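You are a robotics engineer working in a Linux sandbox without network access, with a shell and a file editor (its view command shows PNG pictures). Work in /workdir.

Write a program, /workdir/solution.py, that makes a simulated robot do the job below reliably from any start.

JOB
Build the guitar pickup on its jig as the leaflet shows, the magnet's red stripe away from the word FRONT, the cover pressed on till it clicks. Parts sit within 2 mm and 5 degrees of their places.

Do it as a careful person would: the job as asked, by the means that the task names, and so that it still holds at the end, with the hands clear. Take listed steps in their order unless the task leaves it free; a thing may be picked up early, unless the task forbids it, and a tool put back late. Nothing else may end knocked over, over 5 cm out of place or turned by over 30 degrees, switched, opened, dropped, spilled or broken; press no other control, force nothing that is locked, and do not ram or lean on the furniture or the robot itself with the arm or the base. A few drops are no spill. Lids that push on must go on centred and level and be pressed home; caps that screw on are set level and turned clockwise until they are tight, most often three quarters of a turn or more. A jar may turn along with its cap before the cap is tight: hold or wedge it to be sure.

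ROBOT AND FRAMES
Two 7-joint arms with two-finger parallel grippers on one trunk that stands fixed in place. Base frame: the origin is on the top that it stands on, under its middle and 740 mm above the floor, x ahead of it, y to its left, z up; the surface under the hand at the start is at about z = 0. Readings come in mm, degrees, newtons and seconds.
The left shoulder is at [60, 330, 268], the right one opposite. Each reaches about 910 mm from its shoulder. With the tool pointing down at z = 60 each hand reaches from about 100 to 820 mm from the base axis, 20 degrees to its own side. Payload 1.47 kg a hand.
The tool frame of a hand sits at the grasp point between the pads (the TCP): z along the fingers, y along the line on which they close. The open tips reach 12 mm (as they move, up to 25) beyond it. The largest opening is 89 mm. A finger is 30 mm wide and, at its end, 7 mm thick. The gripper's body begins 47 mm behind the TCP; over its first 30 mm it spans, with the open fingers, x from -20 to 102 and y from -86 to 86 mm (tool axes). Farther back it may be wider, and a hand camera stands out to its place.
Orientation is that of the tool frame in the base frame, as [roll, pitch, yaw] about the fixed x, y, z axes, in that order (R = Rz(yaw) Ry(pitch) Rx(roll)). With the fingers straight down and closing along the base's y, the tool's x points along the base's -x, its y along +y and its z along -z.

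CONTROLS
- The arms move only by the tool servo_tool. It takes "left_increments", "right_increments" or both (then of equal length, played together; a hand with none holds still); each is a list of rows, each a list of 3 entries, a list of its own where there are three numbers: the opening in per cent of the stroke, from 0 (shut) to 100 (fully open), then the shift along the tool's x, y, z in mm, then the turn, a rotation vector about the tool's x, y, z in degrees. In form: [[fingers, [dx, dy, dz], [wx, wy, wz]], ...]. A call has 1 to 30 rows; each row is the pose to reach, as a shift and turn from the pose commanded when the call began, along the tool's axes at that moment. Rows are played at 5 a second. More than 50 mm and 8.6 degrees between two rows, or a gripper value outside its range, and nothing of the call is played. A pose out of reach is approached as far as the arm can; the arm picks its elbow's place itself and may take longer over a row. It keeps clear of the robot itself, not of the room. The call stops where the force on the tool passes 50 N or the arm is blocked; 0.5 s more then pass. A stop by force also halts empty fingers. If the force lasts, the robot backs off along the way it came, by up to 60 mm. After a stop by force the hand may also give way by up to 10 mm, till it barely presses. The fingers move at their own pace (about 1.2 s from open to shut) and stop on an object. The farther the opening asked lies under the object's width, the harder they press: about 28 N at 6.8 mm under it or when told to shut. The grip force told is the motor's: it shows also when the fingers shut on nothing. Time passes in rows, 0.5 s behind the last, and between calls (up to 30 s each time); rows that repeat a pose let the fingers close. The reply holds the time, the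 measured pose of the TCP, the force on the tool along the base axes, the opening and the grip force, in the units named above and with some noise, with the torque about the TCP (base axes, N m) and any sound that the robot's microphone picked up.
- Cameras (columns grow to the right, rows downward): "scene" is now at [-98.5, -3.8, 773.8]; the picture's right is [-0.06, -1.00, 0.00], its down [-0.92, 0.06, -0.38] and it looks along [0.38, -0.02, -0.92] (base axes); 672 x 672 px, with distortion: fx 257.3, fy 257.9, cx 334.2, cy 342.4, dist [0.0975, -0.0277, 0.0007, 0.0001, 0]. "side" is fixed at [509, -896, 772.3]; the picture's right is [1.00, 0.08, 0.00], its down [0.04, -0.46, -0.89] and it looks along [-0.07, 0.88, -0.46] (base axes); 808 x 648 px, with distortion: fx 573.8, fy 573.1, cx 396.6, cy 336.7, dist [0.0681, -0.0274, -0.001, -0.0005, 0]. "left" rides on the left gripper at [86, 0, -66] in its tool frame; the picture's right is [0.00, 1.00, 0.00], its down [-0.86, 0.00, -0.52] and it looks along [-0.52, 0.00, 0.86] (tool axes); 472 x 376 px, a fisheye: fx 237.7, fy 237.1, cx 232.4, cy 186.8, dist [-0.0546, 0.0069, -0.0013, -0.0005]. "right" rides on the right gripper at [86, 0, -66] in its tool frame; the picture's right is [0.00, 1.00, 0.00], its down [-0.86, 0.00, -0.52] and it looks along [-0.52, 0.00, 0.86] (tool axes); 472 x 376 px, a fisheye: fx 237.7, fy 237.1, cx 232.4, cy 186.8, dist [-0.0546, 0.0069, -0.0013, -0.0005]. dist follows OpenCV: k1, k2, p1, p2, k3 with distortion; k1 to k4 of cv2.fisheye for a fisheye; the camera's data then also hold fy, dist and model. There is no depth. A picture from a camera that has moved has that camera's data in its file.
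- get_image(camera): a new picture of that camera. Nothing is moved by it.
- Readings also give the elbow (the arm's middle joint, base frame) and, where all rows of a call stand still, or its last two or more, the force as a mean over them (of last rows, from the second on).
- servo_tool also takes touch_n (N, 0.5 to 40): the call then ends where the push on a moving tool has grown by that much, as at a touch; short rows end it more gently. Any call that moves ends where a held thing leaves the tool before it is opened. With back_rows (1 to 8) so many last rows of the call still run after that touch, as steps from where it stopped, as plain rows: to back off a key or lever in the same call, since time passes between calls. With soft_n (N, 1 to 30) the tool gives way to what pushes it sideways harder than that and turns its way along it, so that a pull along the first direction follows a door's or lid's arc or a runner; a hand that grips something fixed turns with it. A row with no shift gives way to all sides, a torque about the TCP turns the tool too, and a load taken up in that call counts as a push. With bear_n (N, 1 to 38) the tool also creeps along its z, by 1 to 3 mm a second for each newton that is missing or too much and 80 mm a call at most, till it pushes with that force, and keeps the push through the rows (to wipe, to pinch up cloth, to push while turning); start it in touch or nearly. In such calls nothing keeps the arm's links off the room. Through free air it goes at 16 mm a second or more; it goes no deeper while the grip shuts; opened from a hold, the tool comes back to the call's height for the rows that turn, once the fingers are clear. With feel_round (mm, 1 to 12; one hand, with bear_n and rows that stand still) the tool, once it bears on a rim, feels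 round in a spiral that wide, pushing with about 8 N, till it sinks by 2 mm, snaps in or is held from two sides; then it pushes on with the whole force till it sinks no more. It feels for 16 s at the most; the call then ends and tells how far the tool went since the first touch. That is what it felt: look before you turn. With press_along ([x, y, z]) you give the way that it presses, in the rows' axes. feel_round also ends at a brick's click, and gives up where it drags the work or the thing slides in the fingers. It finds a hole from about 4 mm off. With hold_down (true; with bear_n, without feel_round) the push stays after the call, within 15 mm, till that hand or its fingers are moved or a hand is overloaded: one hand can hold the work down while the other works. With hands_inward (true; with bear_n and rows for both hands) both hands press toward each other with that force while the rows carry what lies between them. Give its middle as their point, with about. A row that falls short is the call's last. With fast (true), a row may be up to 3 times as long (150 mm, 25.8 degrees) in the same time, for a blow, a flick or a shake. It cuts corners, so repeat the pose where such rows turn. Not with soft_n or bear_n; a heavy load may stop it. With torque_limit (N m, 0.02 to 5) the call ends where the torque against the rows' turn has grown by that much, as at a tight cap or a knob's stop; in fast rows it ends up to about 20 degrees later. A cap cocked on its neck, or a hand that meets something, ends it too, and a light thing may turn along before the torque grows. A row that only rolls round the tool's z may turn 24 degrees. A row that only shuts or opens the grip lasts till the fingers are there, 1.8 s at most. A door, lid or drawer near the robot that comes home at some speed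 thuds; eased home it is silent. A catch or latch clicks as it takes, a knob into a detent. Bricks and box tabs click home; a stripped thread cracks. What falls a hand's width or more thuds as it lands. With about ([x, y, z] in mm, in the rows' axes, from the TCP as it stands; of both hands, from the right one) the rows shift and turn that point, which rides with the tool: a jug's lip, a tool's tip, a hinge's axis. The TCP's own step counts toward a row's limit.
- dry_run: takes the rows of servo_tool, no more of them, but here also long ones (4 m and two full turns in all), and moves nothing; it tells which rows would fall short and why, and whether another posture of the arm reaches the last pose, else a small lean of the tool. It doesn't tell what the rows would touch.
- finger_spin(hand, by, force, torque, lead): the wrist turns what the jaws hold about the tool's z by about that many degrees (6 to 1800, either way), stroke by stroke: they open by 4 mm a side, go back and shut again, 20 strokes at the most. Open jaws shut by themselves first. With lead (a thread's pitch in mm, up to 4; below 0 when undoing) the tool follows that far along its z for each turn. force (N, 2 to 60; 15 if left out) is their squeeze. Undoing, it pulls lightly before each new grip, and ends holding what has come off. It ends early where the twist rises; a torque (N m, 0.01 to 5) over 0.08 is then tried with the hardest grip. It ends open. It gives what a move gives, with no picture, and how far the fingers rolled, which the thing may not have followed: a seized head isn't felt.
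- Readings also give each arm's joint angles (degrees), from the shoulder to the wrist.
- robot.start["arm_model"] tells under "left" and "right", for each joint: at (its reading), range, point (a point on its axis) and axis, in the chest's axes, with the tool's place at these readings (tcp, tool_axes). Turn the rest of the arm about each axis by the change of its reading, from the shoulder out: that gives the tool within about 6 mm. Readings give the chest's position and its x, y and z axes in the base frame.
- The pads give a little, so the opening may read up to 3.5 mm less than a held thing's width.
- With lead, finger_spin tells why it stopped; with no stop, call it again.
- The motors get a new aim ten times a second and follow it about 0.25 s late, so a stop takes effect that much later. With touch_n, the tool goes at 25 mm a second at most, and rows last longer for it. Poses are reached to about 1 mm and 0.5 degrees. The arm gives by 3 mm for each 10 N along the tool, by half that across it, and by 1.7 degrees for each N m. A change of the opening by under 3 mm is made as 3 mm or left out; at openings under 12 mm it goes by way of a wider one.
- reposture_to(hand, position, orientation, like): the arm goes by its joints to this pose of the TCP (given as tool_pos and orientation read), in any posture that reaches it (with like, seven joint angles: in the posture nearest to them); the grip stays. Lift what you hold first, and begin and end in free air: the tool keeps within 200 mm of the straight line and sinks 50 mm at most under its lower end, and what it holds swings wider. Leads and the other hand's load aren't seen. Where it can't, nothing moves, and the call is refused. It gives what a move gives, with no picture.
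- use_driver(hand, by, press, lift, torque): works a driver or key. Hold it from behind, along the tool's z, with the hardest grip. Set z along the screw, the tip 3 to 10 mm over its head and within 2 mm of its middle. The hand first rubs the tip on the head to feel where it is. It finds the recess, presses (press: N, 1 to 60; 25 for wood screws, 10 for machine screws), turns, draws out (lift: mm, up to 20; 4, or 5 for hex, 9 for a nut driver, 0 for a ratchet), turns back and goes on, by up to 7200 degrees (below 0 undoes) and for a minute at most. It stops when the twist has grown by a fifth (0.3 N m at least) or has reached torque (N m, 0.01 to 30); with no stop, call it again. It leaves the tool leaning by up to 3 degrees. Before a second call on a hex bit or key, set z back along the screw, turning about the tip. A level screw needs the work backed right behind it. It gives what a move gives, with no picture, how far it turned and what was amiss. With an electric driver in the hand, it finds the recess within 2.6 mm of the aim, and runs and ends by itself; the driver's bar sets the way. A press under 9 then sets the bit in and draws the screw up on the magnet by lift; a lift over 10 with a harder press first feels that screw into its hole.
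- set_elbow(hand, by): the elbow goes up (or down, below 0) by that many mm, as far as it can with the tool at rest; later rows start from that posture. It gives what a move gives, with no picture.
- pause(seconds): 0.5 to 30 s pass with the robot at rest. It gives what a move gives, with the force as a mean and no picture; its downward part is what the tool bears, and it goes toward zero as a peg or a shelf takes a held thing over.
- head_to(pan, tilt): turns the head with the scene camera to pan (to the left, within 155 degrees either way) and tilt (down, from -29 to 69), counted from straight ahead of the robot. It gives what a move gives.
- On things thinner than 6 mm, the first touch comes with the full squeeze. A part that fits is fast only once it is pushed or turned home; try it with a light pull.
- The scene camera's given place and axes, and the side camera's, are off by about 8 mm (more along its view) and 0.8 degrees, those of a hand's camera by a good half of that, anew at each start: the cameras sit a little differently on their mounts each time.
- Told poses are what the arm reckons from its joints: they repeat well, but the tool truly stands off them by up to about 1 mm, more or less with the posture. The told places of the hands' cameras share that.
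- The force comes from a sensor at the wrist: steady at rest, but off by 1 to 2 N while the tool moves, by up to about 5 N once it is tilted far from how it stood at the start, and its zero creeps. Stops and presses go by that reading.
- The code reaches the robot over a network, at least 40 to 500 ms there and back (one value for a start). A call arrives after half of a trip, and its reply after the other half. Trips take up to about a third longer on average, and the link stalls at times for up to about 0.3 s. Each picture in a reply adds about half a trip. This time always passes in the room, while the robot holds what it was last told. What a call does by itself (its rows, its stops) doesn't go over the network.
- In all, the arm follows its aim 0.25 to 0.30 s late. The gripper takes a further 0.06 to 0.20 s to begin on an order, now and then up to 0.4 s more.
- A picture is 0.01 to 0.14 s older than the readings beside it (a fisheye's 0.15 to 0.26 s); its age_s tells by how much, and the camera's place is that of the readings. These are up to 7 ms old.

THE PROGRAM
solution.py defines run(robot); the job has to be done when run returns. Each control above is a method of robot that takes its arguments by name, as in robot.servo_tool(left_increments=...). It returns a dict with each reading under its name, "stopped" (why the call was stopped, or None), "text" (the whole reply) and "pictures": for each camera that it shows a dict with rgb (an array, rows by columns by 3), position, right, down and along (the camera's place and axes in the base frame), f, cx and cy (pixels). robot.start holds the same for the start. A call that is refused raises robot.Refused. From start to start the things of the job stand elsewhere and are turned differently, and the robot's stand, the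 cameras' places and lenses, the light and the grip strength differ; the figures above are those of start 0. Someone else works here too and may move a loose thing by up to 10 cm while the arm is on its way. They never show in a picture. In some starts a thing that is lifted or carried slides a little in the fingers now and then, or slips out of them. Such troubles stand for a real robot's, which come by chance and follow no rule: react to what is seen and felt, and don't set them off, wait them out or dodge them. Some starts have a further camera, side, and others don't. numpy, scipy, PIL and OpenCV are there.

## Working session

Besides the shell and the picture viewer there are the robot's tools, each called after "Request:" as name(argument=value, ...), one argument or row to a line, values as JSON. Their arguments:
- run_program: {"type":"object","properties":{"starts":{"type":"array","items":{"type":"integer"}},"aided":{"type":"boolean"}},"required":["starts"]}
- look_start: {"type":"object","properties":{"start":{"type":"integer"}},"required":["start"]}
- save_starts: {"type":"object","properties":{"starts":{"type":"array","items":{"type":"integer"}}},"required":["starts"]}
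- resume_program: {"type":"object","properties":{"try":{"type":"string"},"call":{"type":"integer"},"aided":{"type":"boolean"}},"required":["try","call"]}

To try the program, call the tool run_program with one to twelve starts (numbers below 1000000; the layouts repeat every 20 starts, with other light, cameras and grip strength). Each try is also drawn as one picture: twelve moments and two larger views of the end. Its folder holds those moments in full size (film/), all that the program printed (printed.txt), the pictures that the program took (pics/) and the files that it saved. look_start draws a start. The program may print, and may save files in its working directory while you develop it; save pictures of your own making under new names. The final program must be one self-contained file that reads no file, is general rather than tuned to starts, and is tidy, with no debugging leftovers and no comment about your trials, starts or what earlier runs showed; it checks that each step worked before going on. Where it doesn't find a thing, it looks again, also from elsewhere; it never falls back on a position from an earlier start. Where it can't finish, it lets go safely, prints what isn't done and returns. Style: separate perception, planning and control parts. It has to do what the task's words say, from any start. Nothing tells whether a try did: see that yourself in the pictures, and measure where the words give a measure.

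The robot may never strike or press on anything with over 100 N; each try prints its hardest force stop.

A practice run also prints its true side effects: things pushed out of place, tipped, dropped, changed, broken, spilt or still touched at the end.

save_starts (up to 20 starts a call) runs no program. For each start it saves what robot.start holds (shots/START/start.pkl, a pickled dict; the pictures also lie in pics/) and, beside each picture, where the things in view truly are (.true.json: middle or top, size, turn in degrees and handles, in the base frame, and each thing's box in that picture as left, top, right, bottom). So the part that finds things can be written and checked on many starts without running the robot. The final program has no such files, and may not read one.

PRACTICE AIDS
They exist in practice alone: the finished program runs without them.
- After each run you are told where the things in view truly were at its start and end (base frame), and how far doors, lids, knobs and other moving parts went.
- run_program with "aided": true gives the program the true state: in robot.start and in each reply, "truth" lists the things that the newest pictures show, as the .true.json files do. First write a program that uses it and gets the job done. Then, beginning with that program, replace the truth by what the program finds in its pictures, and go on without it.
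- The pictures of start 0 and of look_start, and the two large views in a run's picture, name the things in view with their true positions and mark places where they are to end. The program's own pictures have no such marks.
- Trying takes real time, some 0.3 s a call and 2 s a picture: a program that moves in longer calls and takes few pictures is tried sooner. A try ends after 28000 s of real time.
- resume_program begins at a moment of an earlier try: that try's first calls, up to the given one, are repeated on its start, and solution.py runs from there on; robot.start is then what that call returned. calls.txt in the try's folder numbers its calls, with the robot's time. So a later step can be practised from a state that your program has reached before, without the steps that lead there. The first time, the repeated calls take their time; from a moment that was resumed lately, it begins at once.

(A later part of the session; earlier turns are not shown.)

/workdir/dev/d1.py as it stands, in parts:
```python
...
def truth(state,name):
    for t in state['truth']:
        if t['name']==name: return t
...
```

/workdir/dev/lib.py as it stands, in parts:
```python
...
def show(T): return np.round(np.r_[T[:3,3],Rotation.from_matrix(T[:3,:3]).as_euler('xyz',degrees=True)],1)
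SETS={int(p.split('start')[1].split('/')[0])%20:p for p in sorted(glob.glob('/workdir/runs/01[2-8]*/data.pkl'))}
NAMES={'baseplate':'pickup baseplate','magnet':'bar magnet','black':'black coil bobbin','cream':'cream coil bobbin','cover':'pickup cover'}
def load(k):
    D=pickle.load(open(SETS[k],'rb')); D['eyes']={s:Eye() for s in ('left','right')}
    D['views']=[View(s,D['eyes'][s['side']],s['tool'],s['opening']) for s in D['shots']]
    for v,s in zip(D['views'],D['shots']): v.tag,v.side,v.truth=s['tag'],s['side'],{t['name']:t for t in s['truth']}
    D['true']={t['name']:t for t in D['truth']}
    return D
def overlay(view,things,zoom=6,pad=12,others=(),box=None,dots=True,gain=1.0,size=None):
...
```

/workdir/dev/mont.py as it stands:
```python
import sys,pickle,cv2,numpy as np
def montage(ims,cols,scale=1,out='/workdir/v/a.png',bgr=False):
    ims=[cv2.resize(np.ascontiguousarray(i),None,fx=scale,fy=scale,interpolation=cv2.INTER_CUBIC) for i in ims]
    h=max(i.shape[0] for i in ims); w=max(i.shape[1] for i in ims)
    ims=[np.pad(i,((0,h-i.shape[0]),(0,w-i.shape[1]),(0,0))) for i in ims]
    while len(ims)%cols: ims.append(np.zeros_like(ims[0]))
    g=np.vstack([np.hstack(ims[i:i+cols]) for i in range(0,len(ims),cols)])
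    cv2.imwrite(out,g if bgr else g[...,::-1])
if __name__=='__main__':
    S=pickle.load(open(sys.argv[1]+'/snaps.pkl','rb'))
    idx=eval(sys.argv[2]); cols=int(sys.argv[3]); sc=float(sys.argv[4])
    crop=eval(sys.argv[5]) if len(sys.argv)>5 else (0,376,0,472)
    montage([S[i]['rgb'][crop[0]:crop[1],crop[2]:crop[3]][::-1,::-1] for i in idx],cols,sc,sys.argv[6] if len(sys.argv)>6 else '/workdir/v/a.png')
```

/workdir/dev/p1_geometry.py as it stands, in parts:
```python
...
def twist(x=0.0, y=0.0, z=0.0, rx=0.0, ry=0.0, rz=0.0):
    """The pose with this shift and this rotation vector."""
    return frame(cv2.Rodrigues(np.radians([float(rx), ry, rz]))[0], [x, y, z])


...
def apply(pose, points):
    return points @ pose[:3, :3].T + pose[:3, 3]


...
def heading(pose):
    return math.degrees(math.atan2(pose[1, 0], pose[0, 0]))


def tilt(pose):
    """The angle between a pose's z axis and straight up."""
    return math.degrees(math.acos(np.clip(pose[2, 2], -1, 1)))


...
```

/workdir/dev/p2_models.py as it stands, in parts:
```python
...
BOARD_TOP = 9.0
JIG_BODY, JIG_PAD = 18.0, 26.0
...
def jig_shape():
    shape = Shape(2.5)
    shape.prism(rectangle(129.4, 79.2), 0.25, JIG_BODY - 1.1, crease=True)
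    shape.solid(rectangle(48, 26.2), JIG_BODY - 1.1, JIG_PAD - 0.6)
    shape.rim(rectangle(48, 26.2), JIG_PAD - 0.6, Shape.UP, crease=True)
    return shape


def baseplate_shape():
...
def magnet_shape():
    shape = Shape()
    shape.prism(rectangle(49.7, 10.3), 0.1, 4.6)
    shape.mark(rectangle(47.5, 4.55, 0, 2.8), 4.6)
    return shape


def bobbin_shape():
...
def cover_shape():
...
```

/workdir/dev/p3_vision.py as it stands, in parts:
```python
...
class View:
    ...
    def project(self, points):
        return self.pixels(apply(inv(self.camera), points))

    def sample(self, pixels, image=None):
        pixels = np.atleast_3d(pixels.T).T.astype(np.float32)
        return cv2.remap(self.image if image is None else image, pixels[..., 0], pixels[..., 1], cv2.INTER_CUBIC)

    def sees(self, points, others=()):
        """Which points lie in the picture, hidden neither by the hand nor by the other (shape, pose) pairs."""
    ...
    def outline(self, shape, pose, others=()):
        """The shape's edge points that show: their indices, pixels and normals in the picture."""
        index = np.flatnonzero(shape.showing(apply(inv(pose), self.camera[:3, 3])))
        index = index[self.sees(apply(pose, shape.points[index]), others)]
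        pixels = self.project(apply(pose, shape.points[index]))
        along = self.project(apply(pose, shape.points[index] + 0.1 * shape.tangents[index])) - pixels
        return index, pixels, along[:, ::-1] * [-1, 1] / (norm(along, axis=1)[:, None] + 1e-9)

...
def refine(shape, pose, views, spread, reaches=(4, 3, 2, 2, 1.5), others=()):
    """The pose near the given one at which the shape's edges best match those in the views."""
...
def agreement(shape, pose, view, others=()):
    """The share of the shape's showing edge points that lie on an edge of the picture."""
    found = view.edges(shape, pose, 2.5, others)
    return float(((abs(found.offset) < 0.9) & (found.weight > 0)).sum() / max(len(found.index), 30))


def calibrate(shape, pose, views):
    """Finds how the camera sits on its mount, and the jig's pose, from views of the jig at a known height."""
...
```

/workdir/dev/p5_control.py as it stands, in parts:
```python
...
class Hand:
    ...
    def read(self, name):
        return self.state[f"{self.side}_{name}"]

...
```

Request:
run_program(
  starts=[22],
  aided=true,
)

```text
start 22: the program ran to its end; ended at 55 s after 201 calls; force stops 0; side effects: none; picture: runs/019_start22/film.png
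truly, at the start (base frame, mm): pickup baseplate middle [113.0, 228.0, 11.0], turned -84.0 degrees; bar magnet middle [290.0, 180.0, 20.0], turned 90.0 degrees; black coil bobbin middle [404.0, 150.0, 6.0], turned 42.0 degrees; cream coil bobbin middle [156.0, -131.0, 15.0], turned 21.0 degrees; pickup cover middle [243.0, -132.0, 19.0], turned -56.0 degrees; guitar pickup leaflet middle [548.0, 63.0, 133.0], turned -89.0 degrees; pickup jig middle [245.0, 40.0, 22.0], turned -90.0 degrees; pickup work board middle [245.0, 40.0, 9.0], turned -90.0 degrees; blue pedal lead middle [264.0, 503.0, 4.0]; drum pad set volume knob middle [761.0, -220.0, 84.0], turned to 0.0 degrees (shut 0.0, open 270.0); blue patch plug middle [155.0, 482.0, 7.0], turned -90.0 degrees; red pedal lead middle [264.0, 587.0, 4.0]; blue patch plug middle [155.0, 524.0, 7.0], turned -90.0 degrees; red patch plug middle [155.0, 566.0, 7.0], turned -90.0 degrees
truly, at the end (base frame, mm): pickup baseplate middle [113.0, 228.0, 11.0], turned -84.0 degrees; bar magnet middle [290.0, 180.0, 20.0], turned 90.0 degrees; black coil bobbin middle [404.0, 150.0, 6.0], turned 42.0 degrees; cream coil bobbin middle [156.0, -131.0, 15.0], turned 21.0 degrees; pickup cover middle [243.0, -132.0, 19.0], turned -56.0 degrees; yellow pedal lead middle [264.0, -423.0, 4.0]; blue pedal lead middle [264.0, 503.0, 4.0]; green pedal lead middle [264.0, -507.0, 4.0]; yellow patch plug middle [155.0, -402.0, 7.0], turned -90.0 degrees; yellow patch plug middle [155.0, -444.0, 7.0], turned -90.0 degrees; blue patch plug middle [155.0, 482.0, 7.0], turned -90.0 degrees; green patch plug middle [155.0, -486.0, 7.0], turned -90.0 degrees; blue patch plug middle [155.0, 524.0, 7.0], turned -90.0 degrees; green patch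 plug middle [155.0, -528.0, 7.0], turned -90.0 degrees; red pedal lead middle [264.0, 587.0, 4.0]; red patch plug middle [155.0, 566.0, 7.0], turned -90.0 degrees
truly, parts that move: drum pad set volume knob turns from 0 (shut) to 270 (open) degrees: 0 at the start, 0 to 0 on the way, 0 at the end
 2, 3 (row 2: the arm would meet the other arm; short by 26.0 mm and 4.0 degrees; no clear posture reaches the last pose from here; it does with the tool turned by [-
right 96 lean 30 [3] row 3 (row 3: the arm would meet the robot's body; short by 32.0 mm and 0.0 degrees; no clear posture reaches the last pose from here; it does with the tool turned by [-
right 80 XXXXXX...XXX....XXXXX
right 110 XXXXXX..........XXXXX
right 140 XXXXX............XXXX
right 170 XXXXX..............XX
left -84 -21 [3] row 2, 3 (row 2: joint 2, 4 at its end (1 is at the shoulder); short by 30.0 mm and 4.0 degrees; no clear posture reaches the last pose from here; it does with the tool 
left 96 159 [4] row 3, 4 (row 3: joint 4, 7 at its end (1 is at the shoulder); short by 38.0 mm and 22.0 degrees; no clear posture reaches the last pose from here; it does with the tool
left 6 69 [3] row 2, 3 (row 2: joint 2, 4 at its end (1 is at the shoulder); short by 30.0 mm and 7.0 degrees; no clear posture reaches the last pose from here; it does with the tool 
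left 186 -111 [4] row 3, 4 (row 3: joint 2, 4 at its end (1 is at the shoulder); short by 29.0 mm and 13.0 degrees; no clear posture reaches the last pose from here; it does with the tool
left -84 lean -30 ok
left -84 lean -15 ok
left -84 lean 15 [3] row 2, 3 (row 2: joint 2, 4 at its end (1 is at the shoulder); short by 75.0 mm and 11.0 degrees; no clear posture reaches the last pose from here; it does with the tool
left -84 lean 30 [3] row 2, 3 (row 2: joint 2, 4 at its end (1 is at the shoulder); short by 104.0 mm and 19.0 degrees; no clear posture reaches the last pose from here; it does with the too
left 96 lean -30 [5] row 3, 4, 5 (row 3: joint 2, 4 at its end (1 is at the shoulder); short by 39.0 mm and 23.0 degrees; no clear posture reaches the last pose from here)
left 96 lean -15 [5] row 3, 4, 5 (row 3: joint 2, 4 at its end (1 is at the shoulder); short by 12.0 mm and 7.0 degrees; no clear posture reaches the last pose from here)
left 96 lean 15 [5] row 4, 5 (row 4: the arm would meet the robot's body; short by 17.0 mm and 10.0 degrees; no clear posture reaches the last pose from here; it does with the tool turned b
left 96 lean 30 [5] row 4, 5 (row 4: the arm would meet the robot's body; short by 8.0 mm and 5.0 degrees; no clear posture reaches the last pose from here; it does with the tool turned by 
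left 80 XXXXX....XXX...XXXXXX
left 110 XXXXX..........XXXXXX
left 140 XXXX............XXXXX
left 170 XX..............XXXXX
```

```bash
cd /workdir; head -13 runs/019_start22/printed.txt | cut -c1-200; python3 - <<'E'
import pickle
st=pickle.load(open('shots/2/start.pkl','rb'))
for k in ('left','right'):
    m=st['arm_model'][k]; print({a:b for a,b in m.items()})
E
```

```text
right -84 -169 [4] row 3, 4 (row 3: the arm would meet the other arm; short by 36.0 mm and 20.0 degrees; no clear posture reaches the last pose from here; it does with the tool turned by [
right 96 11 [3] row 2, 3 (row 2: the arm would meet the other arm; short by 47.0 mm and 7.0 degrees; no clear posture reaches the last pose from here; it does with the tool turned by [1
right 6 -79 [3] row 2, 3 (row 2: the arm would meet the other arm; short by 37.0 mm and 8.0 degrees; no clear posture reaches the last pose from here; it does with the tool turned by [3
right 186 101 [4] row 3, 4 (row 3: the arm would meet the other arm; short by 36.0 mm and 17.0 degrees; no clear posture reaches the last pose from here; it does with the tool turned by [
right -84 lean -30 ok
right -84 lean -15 [5] row 4 (row 4: the arm would meet the other arm; short by 6.0 mm and 4.0 degrees; another posture of the arm reaches the last pose)
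right -84 lean 15 [5] row 4, 5 (row 4: the arm would meet the other arm; short by 54.0 mm and 31.0 degrees; no clear posture reaches the last pose from here; it does with the tool turned by [
right -84 lean 30 [5] row 3, 4, 5 (row 3: the arm would meet the other arm; short by 6.0 mm and 4.0 degrees; no clear posture reaches the last pose from here; it does with the tool turned by 
right 96 lean -30 [3] row 2, 3 (row 2: the arm would meet the other arm; short by 79.0 mm and 15.0 degrees; no clear posture reaches the last pose from here)
right 96 lean -15 [3] row 2, 3 (row 2: the arm would meet the other arm; short by 69.0 mm and 11.0 degrees; no clear posture reaches the last pose from here)
right 96 lean 15 [3] row 2, 3 (row 2: the arm would meet the other arm; short by 26.0 mm and 4.0 degrees; no clear posture reaches the last pose from here; it does with the tool turned by [-
right 96 lean 30 [3] row 3 (row 3: the arm would meet the robot's body; short by 32.0 mm and 0.0 degrees; no clear posture reaches the last pose from here; it does with the tool turned by [-
right 80 XXXXXX...XXX....XXXXX
{'at': [64.01, -46.64, -36.87, 130.0, -25.84, 90.26, -143.39], 'range': [[-175.0, 175.0], [-116.0, 118.0], [-175.0, 175.0], [-3.0, 181.0], [-175.0, 175.0], [-95.0, 178.0], [-175.0, 175.0]], 'point': [[60.0, 330.0, 0.0], [60.0, 330.0, 0.0], [-33.4, 521.5, 201.2], [7.6, 509.4, 231.7], [302.4, 332.3, 302.9], [302.4, 332.3, 302.9], [363.3, 286.9, 205.9]], 'axis': [[0.0, 0.0, -1.0], [0.8988, 0.4383, 0.0], [0.3186, -0.6535, -0.6866], [0.5385, 0.7209, -0.4363], [-0.8024, 0.5967, -0.0043], [0.5968, 0.8024, -0.0004], [0.0005, 0.0001, 1.0]], 'slides': [False, False, False, False, False, False, False], 'tcp': [363.2, 286.9, 56.1], 'tool_axes': [[-1.0, 0.0006, 0.0005], [0.0006, 1.0, -0.0001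], [-0.0005, -0.0001, -1.0]]}
{'at': [30.98, 1.74, 3.72, 93.79, -0.12, 84.45, -145.24], 'range': [[-175.0, 175.0], [-116.0, 118.0], [-175.0, 175.0], [-3.0, 181.0], [-175.0, 175.0], [-95.0, 178.0], [-175.0, 175.0]], 'point': [[60.0, -330.0, 0.0], [60.0, -330.0, 0.0], [67.6, -325.4, 292.9], [110.8, -295.5, 291.3], [397.2, -97.3, 335.5], [397.2, -97.3, 335.5], [459.7, -54.0, 238.5]], 'axis': [[0.0, 0.0, 1.0], [-0.5148, 0.8573, 0.0], [0.026, 0.0156, 0.9995], [-0.5693, 0.8222, 0.002], [0.8182, 0.5668, -0.0963], [-0.5694, 0.822, -0.0001], [0.0003, 0.0002, -1.0]], 'slides': [False, False, False, False, False, False, False], 'tcp': [459.8, -54.0, 88.7], 'tool_axes': [[-1.0, 0.0008, -0.0003], [0.0008, 1.0, 0.0002], [0.0003, 0.0002, -1.0]]}
```

```bash
cd /workdir; cat > dev/q1.py <<'E'

def ground(view, x, y, z):
    """The picture laid out on the level z over the grid of x (rows) and y (columns), and where it shows."""
    points = np.stack(np.broadcast_arrays(x[:, None], y, z), -1)
    return view.sample(view.project(points)), view.sees(points.reshape(-1, 3)).reshape(points.shape[:2])


def find_jig(view):
    """The jig is the blue block on the table; its FRONT is the long side with white letters."""
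    x, y = np.arange(60.0, 520, 2), np.arange(-330.0, 330, 2)
    image, seen = ground(view, x, y, BOARD_TOP + JIG_BODY)
    blue = seen & (image[..., 2] > 1.7 * image[..., 0] + 10) & (image[..., 2] > 1.1 * image[..., 1])
    best = 0.0, None
    for contour in cv2.findContours(blue.astype(np.uint8), cv2.RETR_EXTERNAL, cv2.CHAIN_APPROX_NONE)[0]:
        (column, row), (across, along), angle = cv2.minAreaRect(contour)
        if 50 < max(across, along) < 85 and 30 < min(across, along) < 60:
            pose = twist(x[0] + 2 * row, y[0] + 2 * column, BOARD_TOP, rz=90 * (across > along) - angle)
            pose = refine(JIG, pose, [view], [10, 10, 0.01, 0.01, 0.01, 8], (8, 6, 4, 3, 2, 2))
            best = max(best, (agreement(JIG, pose, view), pose), key=lambda entry: entry[0])
    return best
E
cat > dev/s4.py <<'E'
exec(open('/workdir/dev/lib.py').read()); exec(open('/workdir/dev/q1.py').read())
JIG=jig_shape(); out={}
for k in sorted(SETS):
    D=load(k); t=D['true']['pickup jig']; msg=f'{k:2d}'
    for v in D['views'][:2]:
        a,p=find_jig(v); msg+=f' | {a:.2f} {show(p)[[0,1,5]]-[*t["centre"][:2],0] if p is not None else None}'
    res={}
    for side in ('right','left'):
        vs=[v for v in D['views'] if v.tag=='cal' and v.side==side]
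        P=p.copy(); P[2,3]=D['pad'][side]-JIG_PAD
        Q=calibrate(JIG,P,vs); res[side]=Q,D['eyes'][side].mount
        msg+=f' | {side[0]} {show(Q)[[0,1,2]]-[*t["centre"][:2],9]} {show(Q)[3:]} {min(agreement(JIG,Q,v) for v in vs):.2f}'
    print(msg); out[k]=res
pickle.dump(out,open('/workdir/dev/cal.pkl','wb'))
E
time python3 dev/s4.py
```

```text
 0 | 0.51 [  3.4  -7.2 -88.1] | 0.98 [ -7.   -3.2 -89.8] | r [ 0.7 -0.7 -0.1] [ -0.1  -0.2 -89.3] 0.90 | l [ 0.7 -0.2  0.1] [ -0.   -0.1 -89.8] 0.81
 1 | 0.99 [ -7.3  -9.4 -90.2] | 0.98 [  0.1  -0.1 -89.9] | r [-0.7  0.9 -0.2] [ -0.1   0.1 -89.8] 0.87 | l [-0.2  0.1 -0.2] [ -0.2   0.1 -89.7] 0.83
 2 | 0.82 [ -5.4  -2.5 -90.6] | 0.80 [ 6.1 -4.5 90. ] | r [ 0.5 -0.6 -0.7] [ 0.  -0.  89.9] 0.91 | l [ 0.   0.2 -0.2] [ 0.2  0.  89.4] 0.85
 3 | 0.98 [-0.9 -3.4 90.1] | 0.99 [ -1.2   1.7 -90.4] | r [ 1.1  0.5 -0.2] [  0.    0.1 -90.5] 0.83 | l [ 0.1  0.3 -0.2] [ -0.1   0.  -89.8] 0.87
 4 | 1.00 [  3.9  -1.4 -89.2] | 0.98 [  2.9   1.1 -89. ] | r [ 0.4  0.6 -0.3] [  0.1   0.1 -89.8] 0.76 | l [ 0.4  0.1 -0.2] [ -0.2  -0.  -90.1] 0.84
 5 | 0.99 [ -6.5  -0.3 -90.1] | 0.99 [ -0.6  -0.2 -89.9] | r [-0.7 -1.6 -0.5] [ -0.   -0.1 -90. ] 0.85 | l [-0.5 -0.9 -0.3] [ -0.3  -0.1 -89.9] 0.81
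 6 | 0.98 [ -1.7  -6.7 -90.1] | 0.99 [ -0.9   1.1 -90.1] | r [ 0.7 -0.3 -0.5] [ -0.1  -0.  -90.5] 0.86 | l [ 0.6 -0.4  0. ] [ -0.2  -0.1 -90.2] 0.81
 7 | 0.99 [  5.3  -3.1 -89.4] | 0.94 [-7.  -9.6 90.7] | r [ 0.6 -0.2 -0.2] [ 0.2 -0.1 89.7] 0.79 | l [-0.1  0.   0. ] [ 0.3 -0.1 90.7] 0.94
 8 | 0.60 [ -4.1   8.4 -90.3] | 0.95 [ -1.5   0.1 -90.3] | r [-0.1  0.6 -0.7] [ -0.1   0.1 -90.2] 0.83 | l [-0.3  0.2 -0.5] [ -0.1   0.  -90.9] 0.86
 9 | 0.83 [ -2.6   0.1 -89.9] | 0.77 [  4.   -5.9 -89.8] | r [-1.3 -0.8 -0.5] [  0.1  -0.2 -90.5] 0.93 | l [-0.2 -0.3 -0.3] [ -0.1  -0.  -89.7] 0.85
10 | 0.89 [ -0.4   2.7 -89.4] | 0.68 [  4.9   5.8 -90.2] | r [ 0.3  0.5 -0.5] [ -0.1   0.  -90.6] 0.89 | l [0.4 0.4 0.3] [ -0.1  -0.  -89.7] 0.80
11 | 0.81 [ -4.7  -2.7 -89.9] | 0.74 [  2.1   0.3 -90.4] | r [1.  1.4 0.1] [ -0.2   0.2 -90.8] 0.81 | l [ 0.3  0.6 -0.1] [ -0.3   0.1 -89.6] 0.82
13 | 0.96 [  2.5   1.  -89.5] | 0.98 [ -1.7  -3.6 -90.1] | r [ 0.7  0.8 -0.2] [ -0.2  -0.  -91.4] 0.84 | l [ 0.1 -0.1 -0.2] [ -0.1  -0.3 -90.6] 0.87
14 | 0.96 [ -2.2  -1.1 -90.1] | 0.86 [ -2.8  -5.  -89.8] | r [-0.7  0.3 -0.6] [ -0.2  -0.1 -89.7] 0.87 | l [-0.3  0.4 -0.2] [ -0.3   0.  -90.2] 0.92
15 | 0.79 [  5.7  -8.5 -90.7] | 0.96 [ -1.6  -3.7 -90.6] | r [-0.9  0.8  0.3] [ -0.2   0.2 -90.7] 0.91 | l [-0.2 -0.3 -0.4] [ -0.2  -0.1 -90.4] 0.90
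16 | 1.00 [  1.    0.4 -90. ] | 0.95 [ -0.3  -3.4 -90.3] | r [ 1.2 -0.7 -0.2] [ -0.    0.2 -90.7] 0.89 | l [ 0.6 -0.1 -0.3] [ -0.2   0.1 -89.2] 0.83
17 | 0.68 [ -1.2   7.1 -91.1] | 0.90 [ -4.6  -4.1 -90.1] | r [ 0.3 -0.9  0.2] [ -0.1  -0.  -90.3] 0.87 | l [ 0.9 -0.4 -0.2] [ -0.1  -0.2 -91.5] 0.72
18 | 0.98 [ -4.1  -0.2 -90.9] | 0.92 [  1.1  -3.2 -90.3] | r [ 0.1  0.9 -0.2] [  0.1   0.1 -90.6] 0.86 | l [-0.5  1.1 -0.4] [ -0.1   0.  -91.2] 0.86
19 | 0.60 [ -7.8  -0.1 -90.4] | 0.78 [ -0.8   1.8 -90.1] | r [ 0.5 -1.2 -0.6] [ -0.    0.2 -91.3] 0.80 | l [ 0.3 -0.2 -0.4] [  0.1   0.2 -90.5] 0.77
real	0m17.781s
user	0m23.603s
sys	0m0.432s
```

```bash
cd /workdir; cat >> dev/lib.py <<'E'
def loadcal(k):
    D=load(k); cal=pickle.load(open('/workdir/dev/cal.pkl','rb'))[k]
    for s in cal:
        D['eyes'][s].mount=cal[s][1]; D['eyes'][s].shift=twist(*(cal['right'][0]-cal[s][0])[:3,3])
    D['jig']=cal['right'][0]
    return D
E
cat > dev/s4.py <<'E'
exec(open('/workdir/dev/lib.py').read()); exec(open('/workdir/dev/q1.py').read())
JIG=jig_shape(); out={}; E=[]
for k in sorted(SETS):
    D=load(k); t=D['true']['pickup jig']; msg=f'{k:2d}'
    a,p=max((find_jig(v) for v in D['views'][:2]),key=lambda e:e[0])
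    if heading(p)>0: p=p@twist(rz=180)
    res={}
    for side in ('right','left'):
        vs=[v for v in D['views'] if v.tag in('cal','over') and v.side==side]
        P=p.copy(); P[2,3]=D['pad'][side]-JIG_PAD
        Q=calibrate(JIG,P,vs); res[side]=Q,D['eyes'][side].mount
        E.append(np.r_[show(Q)-[*t["centre"][:2],9,0,0,-90],min(agreement(JIG,Q,v) for v in vs)])
    out[k]=res
pickle.dump(out,open('/workdir/dev/cal.pkl','wb'))
E=np.array(E); print(E.std(0),E.min(0),E.max(0))
ims=[]
for k in sorted(SETS):
    D=loadcal(k); v=D['views'][k%2]
    im,seen=ground(v,np.arange(560,30,-2.),np.arange(330,-330,-2.),9); im[~seen]*=0.3
    im=np.clip(im,0,255).astype(np.uint8); cv2.putText(im,str(k),(5,20),0,0.6,(255,255,0),2); ims.append(im)
montage(ims,5,1.1)
E
time python3 dev/s4.py
```

```text
[0.58 0.67 0.25 0.13 0.12 0.18 0.06] [-1.3  -1.7  -0.7  -0.3  -0.3  -0.3   0.68] [1.2  1.4  0.3  0.2  0.2  0.6  0.93]
real	0m21.421s
user	0m30.563s
sys	0m0.366s
```

View /workdir/v/a.png

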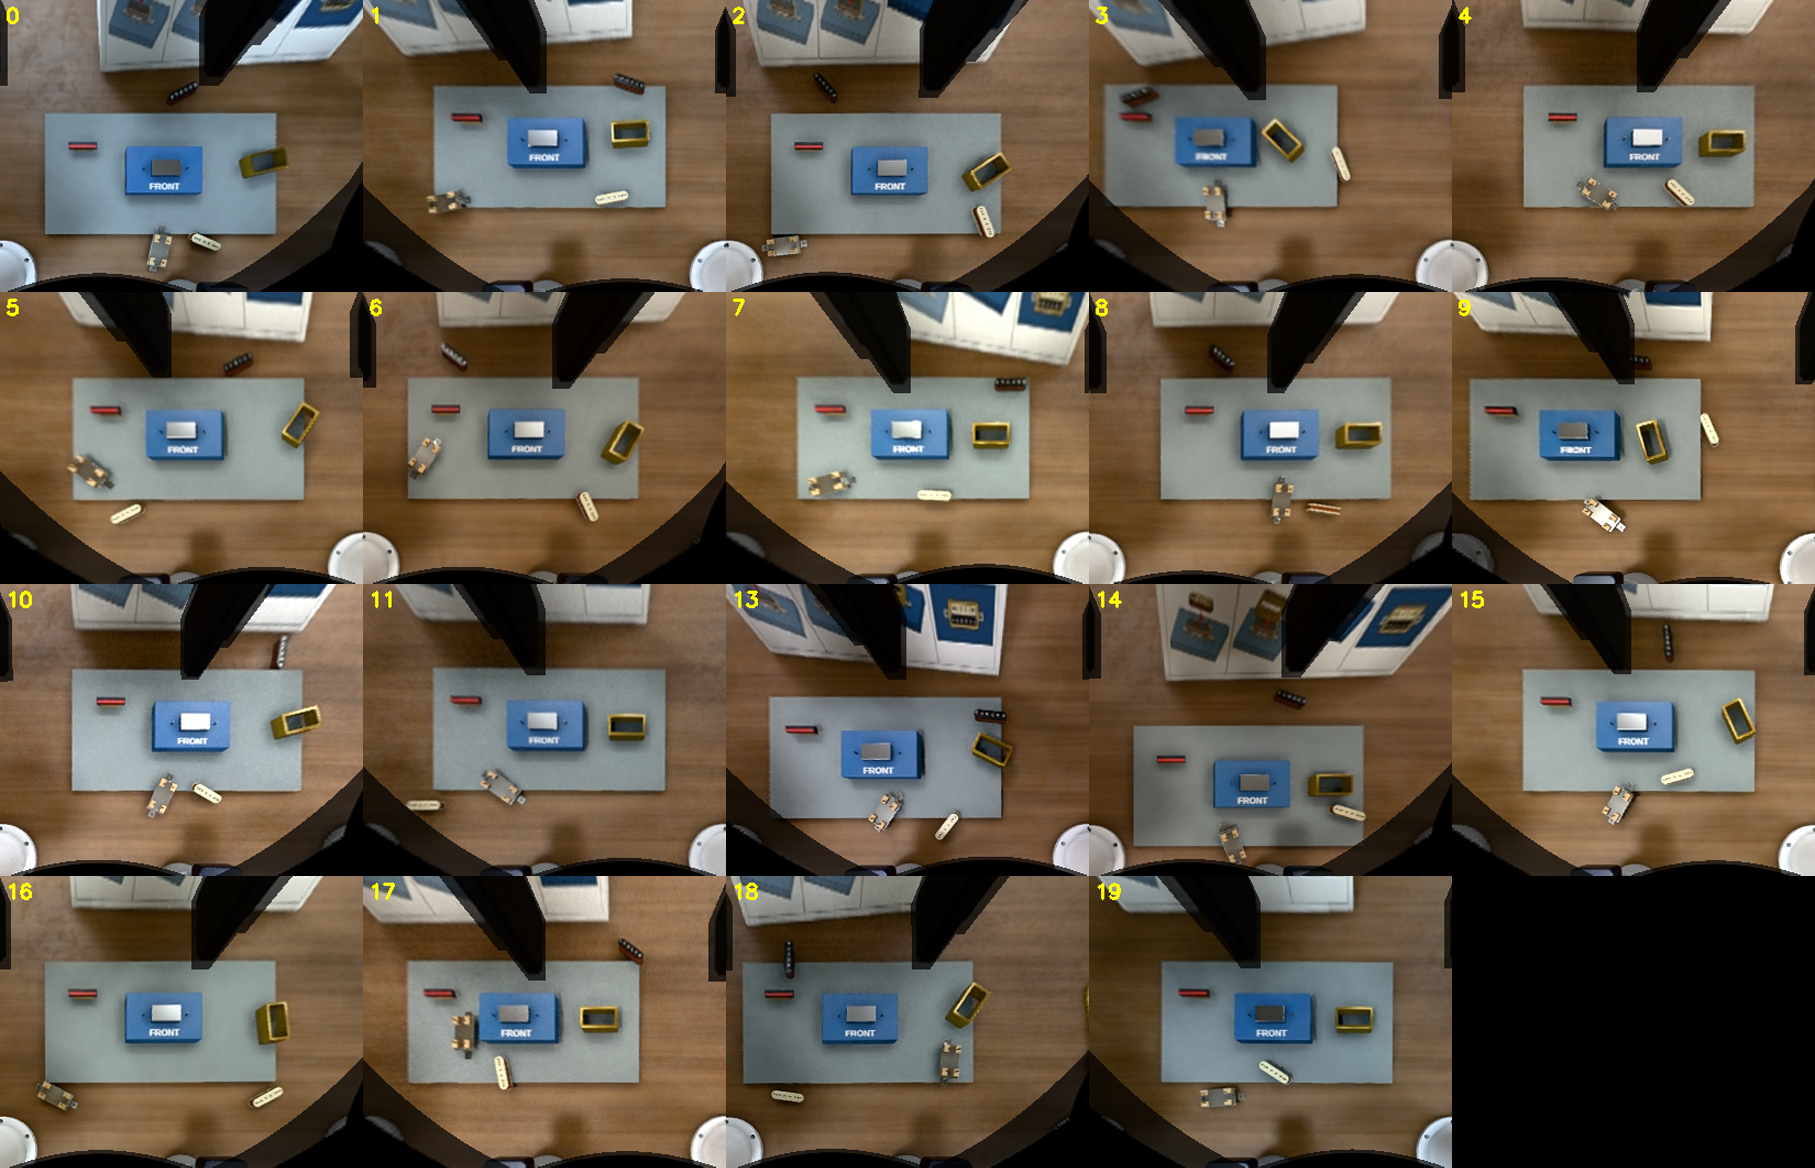

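```bash
cd /workdir; cat > dev/q2.py <<'E'

def edge_field(image, blur):
    """Edge strength times the cosine and sine of twice the edge's direction."""
    soft = cv2.GaussianBlur(image, None, 0.6)
    dx, dy = cv2.Sobel(soft, -1, 1, 0, scale=1 / 8), cv2.Sobel(soft, -1, 0, 1, scale=1 / 8)
    doubled = np.dstack([(dx * dx - dy * dy).sum(2), 2 * (dx * dy).sum(2)])
    strength = norm(doubled, axis=2, keepdims=True)
    return cv2.GaussianBlur(doubled / (strength + 150), None, blur)


def match(view, shape, pose, poses, coarse, others=()):
    """How well the picture's edges fit each of the poses, which all lie near the given one."""
    if not hasattr(view,'fields'): view.fields={}
    key=coarse
    if key not in view.fields: view.fields[key]=edge_field(view.image,coarse)
    index = view.outline(shape, pose, others)[0]
    index = index[::len(index) // 120 + 1]
    if len(index) < 12:
        return np.zeros(len(poses)), 0
    in_camera = inv(view.camera) @ poses
    points = shape.points[index] @ in_camera[:, :3, :3].swapaxes(1, 2) + in_camera[:, None, :3, 3]
    pixels = view.pixels(points)
    along = view.pixels(points + 0.1 * shape.tangents[index] @ in_camera[:, :3, :3].swapaxes(1, 2)) - pixels
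    x, y = along[..., 0], along[..., 1]
    found = view.sample(pixels, view.fields[key])
    return (((y * y - x * x) * found[..., 0] - 2 * x * y * found[..., 1]) / (x * x + y * y + 1e-9)).mean(1), 1


def heights(supports, points):
    top = np.zeros(points.shape[:-1])
    for pose, (length, width, height) in supports:
        local = abs((points[..., :2] - pose[:2, 3]) @ pose[:2, :2])
        top = np.maximum(top, (pose[2, 3] + height) * ((local[..., 0] < length / 2) & (local[..., 1] < width / 2)))
    return top


def afloat(shape, poses, supports):
    points = shape.points[::3] @ poses[:, :3, :3].swapaxes(1, 2) + poses[:, None, :3, 3]
    return (points[..., 2] - heights(supports, points)).min(1)


def middle(shape): return (shape.points.min(0)+shape.points.max(0))/2

def locate(shape, views, near, supports, faces, turns=180, keep=5, rng=np.random.default_rng(0)):
    centre = twist(*middle(shape)); back=inv(centre)
    def score(pose, poses, blur):
        poses[:,2,3]-=np.minimum(afloat(shape,poses,supports),0)
        m=[match(v,shape,pose,poses,blur) for v in views]
        return sum(a for a,b in m)/max(1,sum(b for a,b in m))-0.002*(poses@centre)[:,2,3]
    grid=np.array([twist(x,y) for x in range(-12,13,3) for y in range(-12,13,3)])
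    starts=[]
    for face in faces:
        for yaw in range(0,turns,12):
            pose=twist(*near[:2],rz=yaw)@face@back
            poses=grid@pose
            poses[:,2,3]-=afloat(shape,poses,supports)
            s=score(poses[len(poses)//2],poses,2.0); starts.append((s.max(),poses[s.argmax()]))
    starts.sort(key=lambda e:-e[0]); out=[]
    for _,pose in starts[:keep]:
        for size,blur in [(1,2.0),(1,2.0),(.7,2.0),(.5,1.2),(.35,1.2),(.25,1.2),(.15,1.2)]:
            steps=rng.normal(size=(160,6))*size*[2,2,3,10,4,5]*(rng.random((160,6))<0.6); steps[0]=0
            moves=np.tile(np.eye(4),(160,1,1)); moves[:,:3,:3]=Rotation.from_rotvec(steps[:,3:],degrees=True).as_matrix()
            poses=pose@centre@moves@back; poses[:,:3,3]+=steps[:,:3]
            s=score(pose,poses,blur); pose=poses[s.argmax()]
        pose=refine(shape,pose,views,[2,2,2,5,5,5],(2,2,1.5))
        out.append((score(pose,pose[None].copy(),0.8)[0],pose))
    out.sort(key=lambda e:-e[0])
    return out
E
cat > dev/s5.py <<'E'
exec(open('/workdir/dev/lib.py').read()); exec(open('/workdir/dev/q2.py').read())
B=bobbin_shape(); SH=dict(baseplate=baseplate_shape(),magnet=magnet_shape(),black=B,cream=B,cover=cover_shape())
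FACES=[twist(rx=a) for a in (0,90,180,270)]
R={}; ims=[]
for k in sorted(SETS):
    D=loadcal(k); J=D['jig']; sup=[(twist(z=-9)@J,(420,220,9)),(J,(130,80,17))]
    for n,N in NAMES.items():
        vs=[v for v in D['views'] if v.tag==N]; t=vs[-1].truth[N]; t0=time.time()
        if norm(np.subtract(vs[0].truth.get(N,D['true'][N])['centre'],t['centre']))>3: vs=vs[1:]
        o=locate(SH[n],vs,np.array(t['centre'])+[4,-5,0],sup,FACES if n in('cream','black') else FACES[:1],360 if n=='magnet' else 180)
        s,P=o[0]; c=apply(P,middle(SH[n])); R[k,n]=P
        e=c-t['centre']; dy=(heading(P)-t['yaw']+90)%180-90
        if norm(e[:2])>2 or abs(e[2])>2 or abs(dy)>2.5 or abs(tilt(P)-t['tilt'])>4 or s<0.2: print(k,n,f'{s:.2f}',np.round(e,1),f'{dy:.1f} tilt {tilt(P):.1f}/{t["tilt"]} ag',[round(agreement(SH[n],P,v),2) for v in vs],f'{time.time()-t0:.1f}s',[round(a,2) for a,_ in o])
pickle.dump(R,open('/workdir/dev/poses.pkl','wb'))
E
time python3 dev/s5.py
```

```text
0 magnet 0.77 [ 0.7 -0.8 -0.6] -0.5 tilt 4.8/0 ag [0.97, 1.0] 0.4s [np.float64(0.77), np.float64(0.77), np.float64(0.77), np.float64(0.64), np.float64(0.64)]
0 cream 0.59 [-1.  -1.  -1.5] 1.3 tilt 163.7/19 ag [0.96, 0.71] 0.7s [np.float64(0.59), np.float64(0.53), np.float64(0.49), np.float64(0.47), np.float64(0.34)]
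1 black 0.55 [-0.5  1.1 -1.1] 0.4 tilt 179.8/0 ag [0.93, 0.95] 0.8s [np.float64(0.55), np.float64(0.55), np.float64(0.55), np.float64(0.47), np.float64(0.23)]
1 cream 0.76 [-0.7  1.1 -1. ] -0.2 tilt 178.2/0 ag [0.94, 0.78] 0.9s [np.float64(0.76), np.float64(0.76), np.float64(0.61), np.float64(0.61), np.float64(0.47)]
1 cover 0.64 [-1.5  1.8 -1.4] 0.1 tilt 0.8/0 ag [0.75, 0.91] 0.5s [np.float64(0.64), np.float64(0.64), np.float64(0.64), np.float64(0.64), np.float64(0.21)]
2 baseplate 0.34 [ 0.1  0.4 -2.1] 0.2 tilt 0.8/0 ag [0.86, 0.88] 0.7s [np.float64(0.34), np.float64(0.32), np.float64(0.32), np.float64(0.16), np.float64(0.1)]
2 cream 0.71 [ 0.4 -0.9 -1.5] 0.1 tilt 177.2/0 ag [0.93, 0.95] 0.9s [np.float64(0.71), np.float64(0.71), np.float64(0.58), np.float64(0.58), np.float64(0.43)]
3 black 0.59 [ 1.2  0.3 -1.2] 0.3 tilt 179.4/0 ag [0.97, 0.94] 1.0s [np.float64(0.59), np.float64(0.59), np.float64(0.58), np.float64(0.43), np.float64(0.34)]
3 cream 0.74 [0.6 0.9 0.3] -0.2 tilt 150.6/25 ag [0.76, 0.88] 0.9s [np.float64(0.74), np.float64(0.73), np.float64(0.62), np.float64(0.45), np.float64(0.41)]
4 magnet 0.62 [ 1.6 -1.9 -5.6] 0.0 tilt 4.5/0 ag [0.92, 0.62] 0.4s [np.float64(0.62), np.float64(0.62), np.float64(0.58), np.float64(0.58), np.float64(0.56)]
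4 black 0.41 [-0.7  0.8 -1.2] -0.6 tilt 179.3/0 ag [0.9, 0.95] 0.7s [np.float64(0.41), np.float64(0.41), np.float64(0.36), np.float64(0.36), np.float64(0.27)]
4 cream 0.74 [ 0.1 -0.2 -0.6] 0.4 tilt 177.4/0 ag [0.97, 0.97] 0.7s [np.float64(0.74), np.float64(0.74), np.float64(0.74), np.float64(0.6), np.float64(0.43)]
5 black 0.43 [-3.5 -2.   5.4] -0.2 tilt 146.1/0 ag [0.49, 0.65] 0.8s [np.float64(0.43), np.float64(0.38), np.float64(0.38), np.float64(0.38), np.float64(0.3)]
5 cream 0.75 [ 0.1 -1.9 -0.7] 0.5 tilt 179.0/0 ag [0.95, 0.94] 0.9s [np.float64(0.75), np.float64(0.75), np.float64(0.59), np.float64(0.59), np.float64(0.51)]
6 cream 0.74 [ 0.7  0.2 -0.9] -0.6 tilt 165.3/13 ag [0.92, 0.95] 1.0s [np.float64(0.74), np.float64(0.74), np.float64(0.54), np.float64(0.4), np.float64(0.37)]
7 black 0.54 [ 0.6 -0.4 -1.2] -0.4 tilt 178.7/0 ag [0.93, 0.89] 1.0s [np.float64(0.54), np.float64(0.54), np.float64(0.49), np.float64(0.49), np.float64(0.35)]
7 cream 0.76 [ 0.5 -0.  -1.1] 0.0 tilt 179.0/0 ag [0.93, 0.94] 0.8s [np.float64(0.76), np.float64(0.76), np.float64(0.76), np.float64(0.61), np.float64(0.61)]
9 cream 0.64 [-1.3 -1.1 -1.1] 0.2 tilt 177.9/0 ag [0.95, 0.92] 1.2s [np.float64(0.64), np.float64(0.64), np.float64(0.51), np.float64(0.44), np.float64(0.44)]
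10 black 0.47 [ 0.1  0.5 -1.5] 0.1 tilt 179.9/0 ag [0.83, 0.96] 1.2s [np.float64(0.47), np.float64(0.46), np.float64(0.45), np.float64(0.4), np.float64(0.37)]
10 cream 0.77 [ 1.3  0.6 -0.7] -0.3 tilt 154.5/26 ag [0.97, 0.97] 1.2s [np.float64(0.77), np.float64(0.77), np.float64(0.63), np.float64(0.37), np.float64(0.08)]
11 magnet 0.76 [ 1.4  1.6 -1.3] -0.3 tilt 2.1/0 ag [0.84, 0.98] 0.7s [np.float64(0.76), np.float64(0.76), np.float64(0.66), np.float64(0.52), np.float64(0.49)]
11 black 0.34 [ 1.6  0.6 -0.1] -0.9 tilt 5.0/0 ag [0.79, 0.88] 1.2s [np.float64(0.34), np.float64(0.32), np.float64(0.32), np.float64(0.25), np.float64(0.22)]
11 cream 0.75 [ 0.8  1.8 -0.8] -0.9 tilt 179.4/0 ag [0.99, 0.98] 1.4s [np.float64(0.75), np.float64(0.75), np.float64(0.66), np.float64(0.66), np.float64(0.6)]
13 magnet 0.79 [ 1.3  0.3 -0.8] 0.1 tilt 5.4/0 ag [0.99, 0.99] 0.5s [np.float64(0.79), np.float64(0.71), np.float64(0.71), np.float64(0.64), np.float64(0.63)]
13 cream 0.64 [ 0.5  0.9 -0. ] 0.2 tilt 167.6/14 ag [0.89, 0.92] 0.8s [np.float64(0.64), np.float64(0.64), np.float64(0.64), np.float64(0.54), np.float64(0.54)]
14 black 0.35 [-0.4 -1.   4.7] -0.8 tilt 128.0/0 ag [0.6, 0.54] 0.8s [np.float64(0.35), np.float64(0.34), np.float64(0.32), np.float64(0.29), np.float64(0.25)]
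14 cream 0.61 [-1.   0.1 -1.9] -0.5 tilt 176.9/0 ag [0.85, 0.93] 0.8s [np.float64(0.61), np.float64(0.61), np.float64(0.6), np.float64(0.55), np.float64(0.38)]
15 magnet 0.78 [-0.4  1.4  0.4] -0.2 tilt 4.7/0 ag [0.94, 0.99] 0.4s [np.float64(0.78), np.float64(0.78), np.float64(0.58), np.float64(0.55), np.float64(0.55)]
15 cream 0.75 [-0.6  1.1 -0.3] -0.2 tilt 178.1/0 ag [0.96, 0.77] 0.8s [np.float64(0.75), np.float64(0.75), np.float64(0.75), np.float64(0.59), np.float64(0.41)]
16 black 0.39 [ 1.3 -0.9 -0.8] 0.2 tilt 178.4/0 ag [0.89, 0.97] 1.0s [np.float64(0.39), np.float64(0.38), np.float64(0.38), np.float64(0.2), np.float64(0.17)]
16 cream 0.74 [ 0.4 -0.5 -0.7] 0.2 tilt 179.1/0 ag [0.97, 0.97] 1.1s [np.float64(0.74), np.float64(0.74), np.float64(0.62), np.float64(0.43), np.float64(0.42)]
17 black 0.46 [ 0.2 -0.8 -0.7] -0.1 tilt 166.8/14 ag [0.93, 0.82] 0.9s [np.float64(0.46), np.float64(0.46), np.float64(0.46), np.float64(0.46), np.float64(0.39)]
17 cream 0.75 [ 0.5 -1.1 -0.5] -0.3 tilt 177.0/0 ag [0.98, 0.93] 0.9s [np.float64(0.75), np.float64(0.75), np.float64(0.75), np.float64(0.55), np.float64(0.4)]
18 magnet 0.72 [-1.8  1.1 -3. ] -4.6 tilt 8.0/0 ag [0.92, 0.93] 0.6s [np.float64(0.72), np.float64(0.72), np.float64(0.7), np.float64(0.57), np.float64(0.52)]
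18 black 0.45 [-0.1  0.8 -0.8] 0.9 tilt 179.5/0 ag [0.92, 0.97] 1.1s [np.float64(0.45), np.float64(0.45), np.float64(0.43), np.float64(0.25), np.float64(0.25)]
18 cream 0.67 [0.5 1.  0. ] -0.8 tilt 179.2/0 ag [0.9, 0.92] 1.0s [np.float64(0.67), np.float64(0.67), np.float64(0.62), np.float64(0.56), np.float64(0.51)]
19 black 0.29 [ 1.4 -0.3 -0.2] -1.1 tilt 173.3/0 ag [0.61, 0.56] 1.1s [np.float64(0.29), np.float64(0.29), np.float64(0.28), np.float64(0.27), np.float64(0.24)]
19 cream 0.60 [ 0.8 -1.6 -0.3] 0.1 tilt 174.2/0 ag [0.85, 0.71] 1.1s [np.float64(0.6), np.float64(0.6), np.float64(0.52), np.float64(0.44), np.float64(0.41)]
real	1m15.660s
user	1m12.250s
sys	0m0.263s
```

```bash
cd /workdir; cat > dev/s6.py <<'E'
exec(open('/workdir/dev/lib.py').read())
R=pickle.load(open('/workdir/dev/poses.pkl','rb'))
B=bobbin_shape(); SH=dict(baseplate=baseplate_shape(),magnet=magnet_shape(),black=B,cream=B,cover=cover_shape())
ims=[]
for k,n in eval(sys.argv[1]):
    D=loadcal(k)
    for v in [v for v in D['views'] if v.tag==NAMES[n]]:
        ims.append(overlay(v,[(SH[n],R[k,n])],size=300,dots=False,gain=1.5))
montage(ims,6)
E
python3 dev/s6.py "[(5,'black'),(14,'black'),(19,'black'),(8,'cream'),(0,'cream'),(14,'cream'),(2,'baseplate'),(9,'baseplate'),(4,'magnet'),(18,'magnet'),(0,'cover'),(16,'cover')]"
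```

```text
(no output)
```

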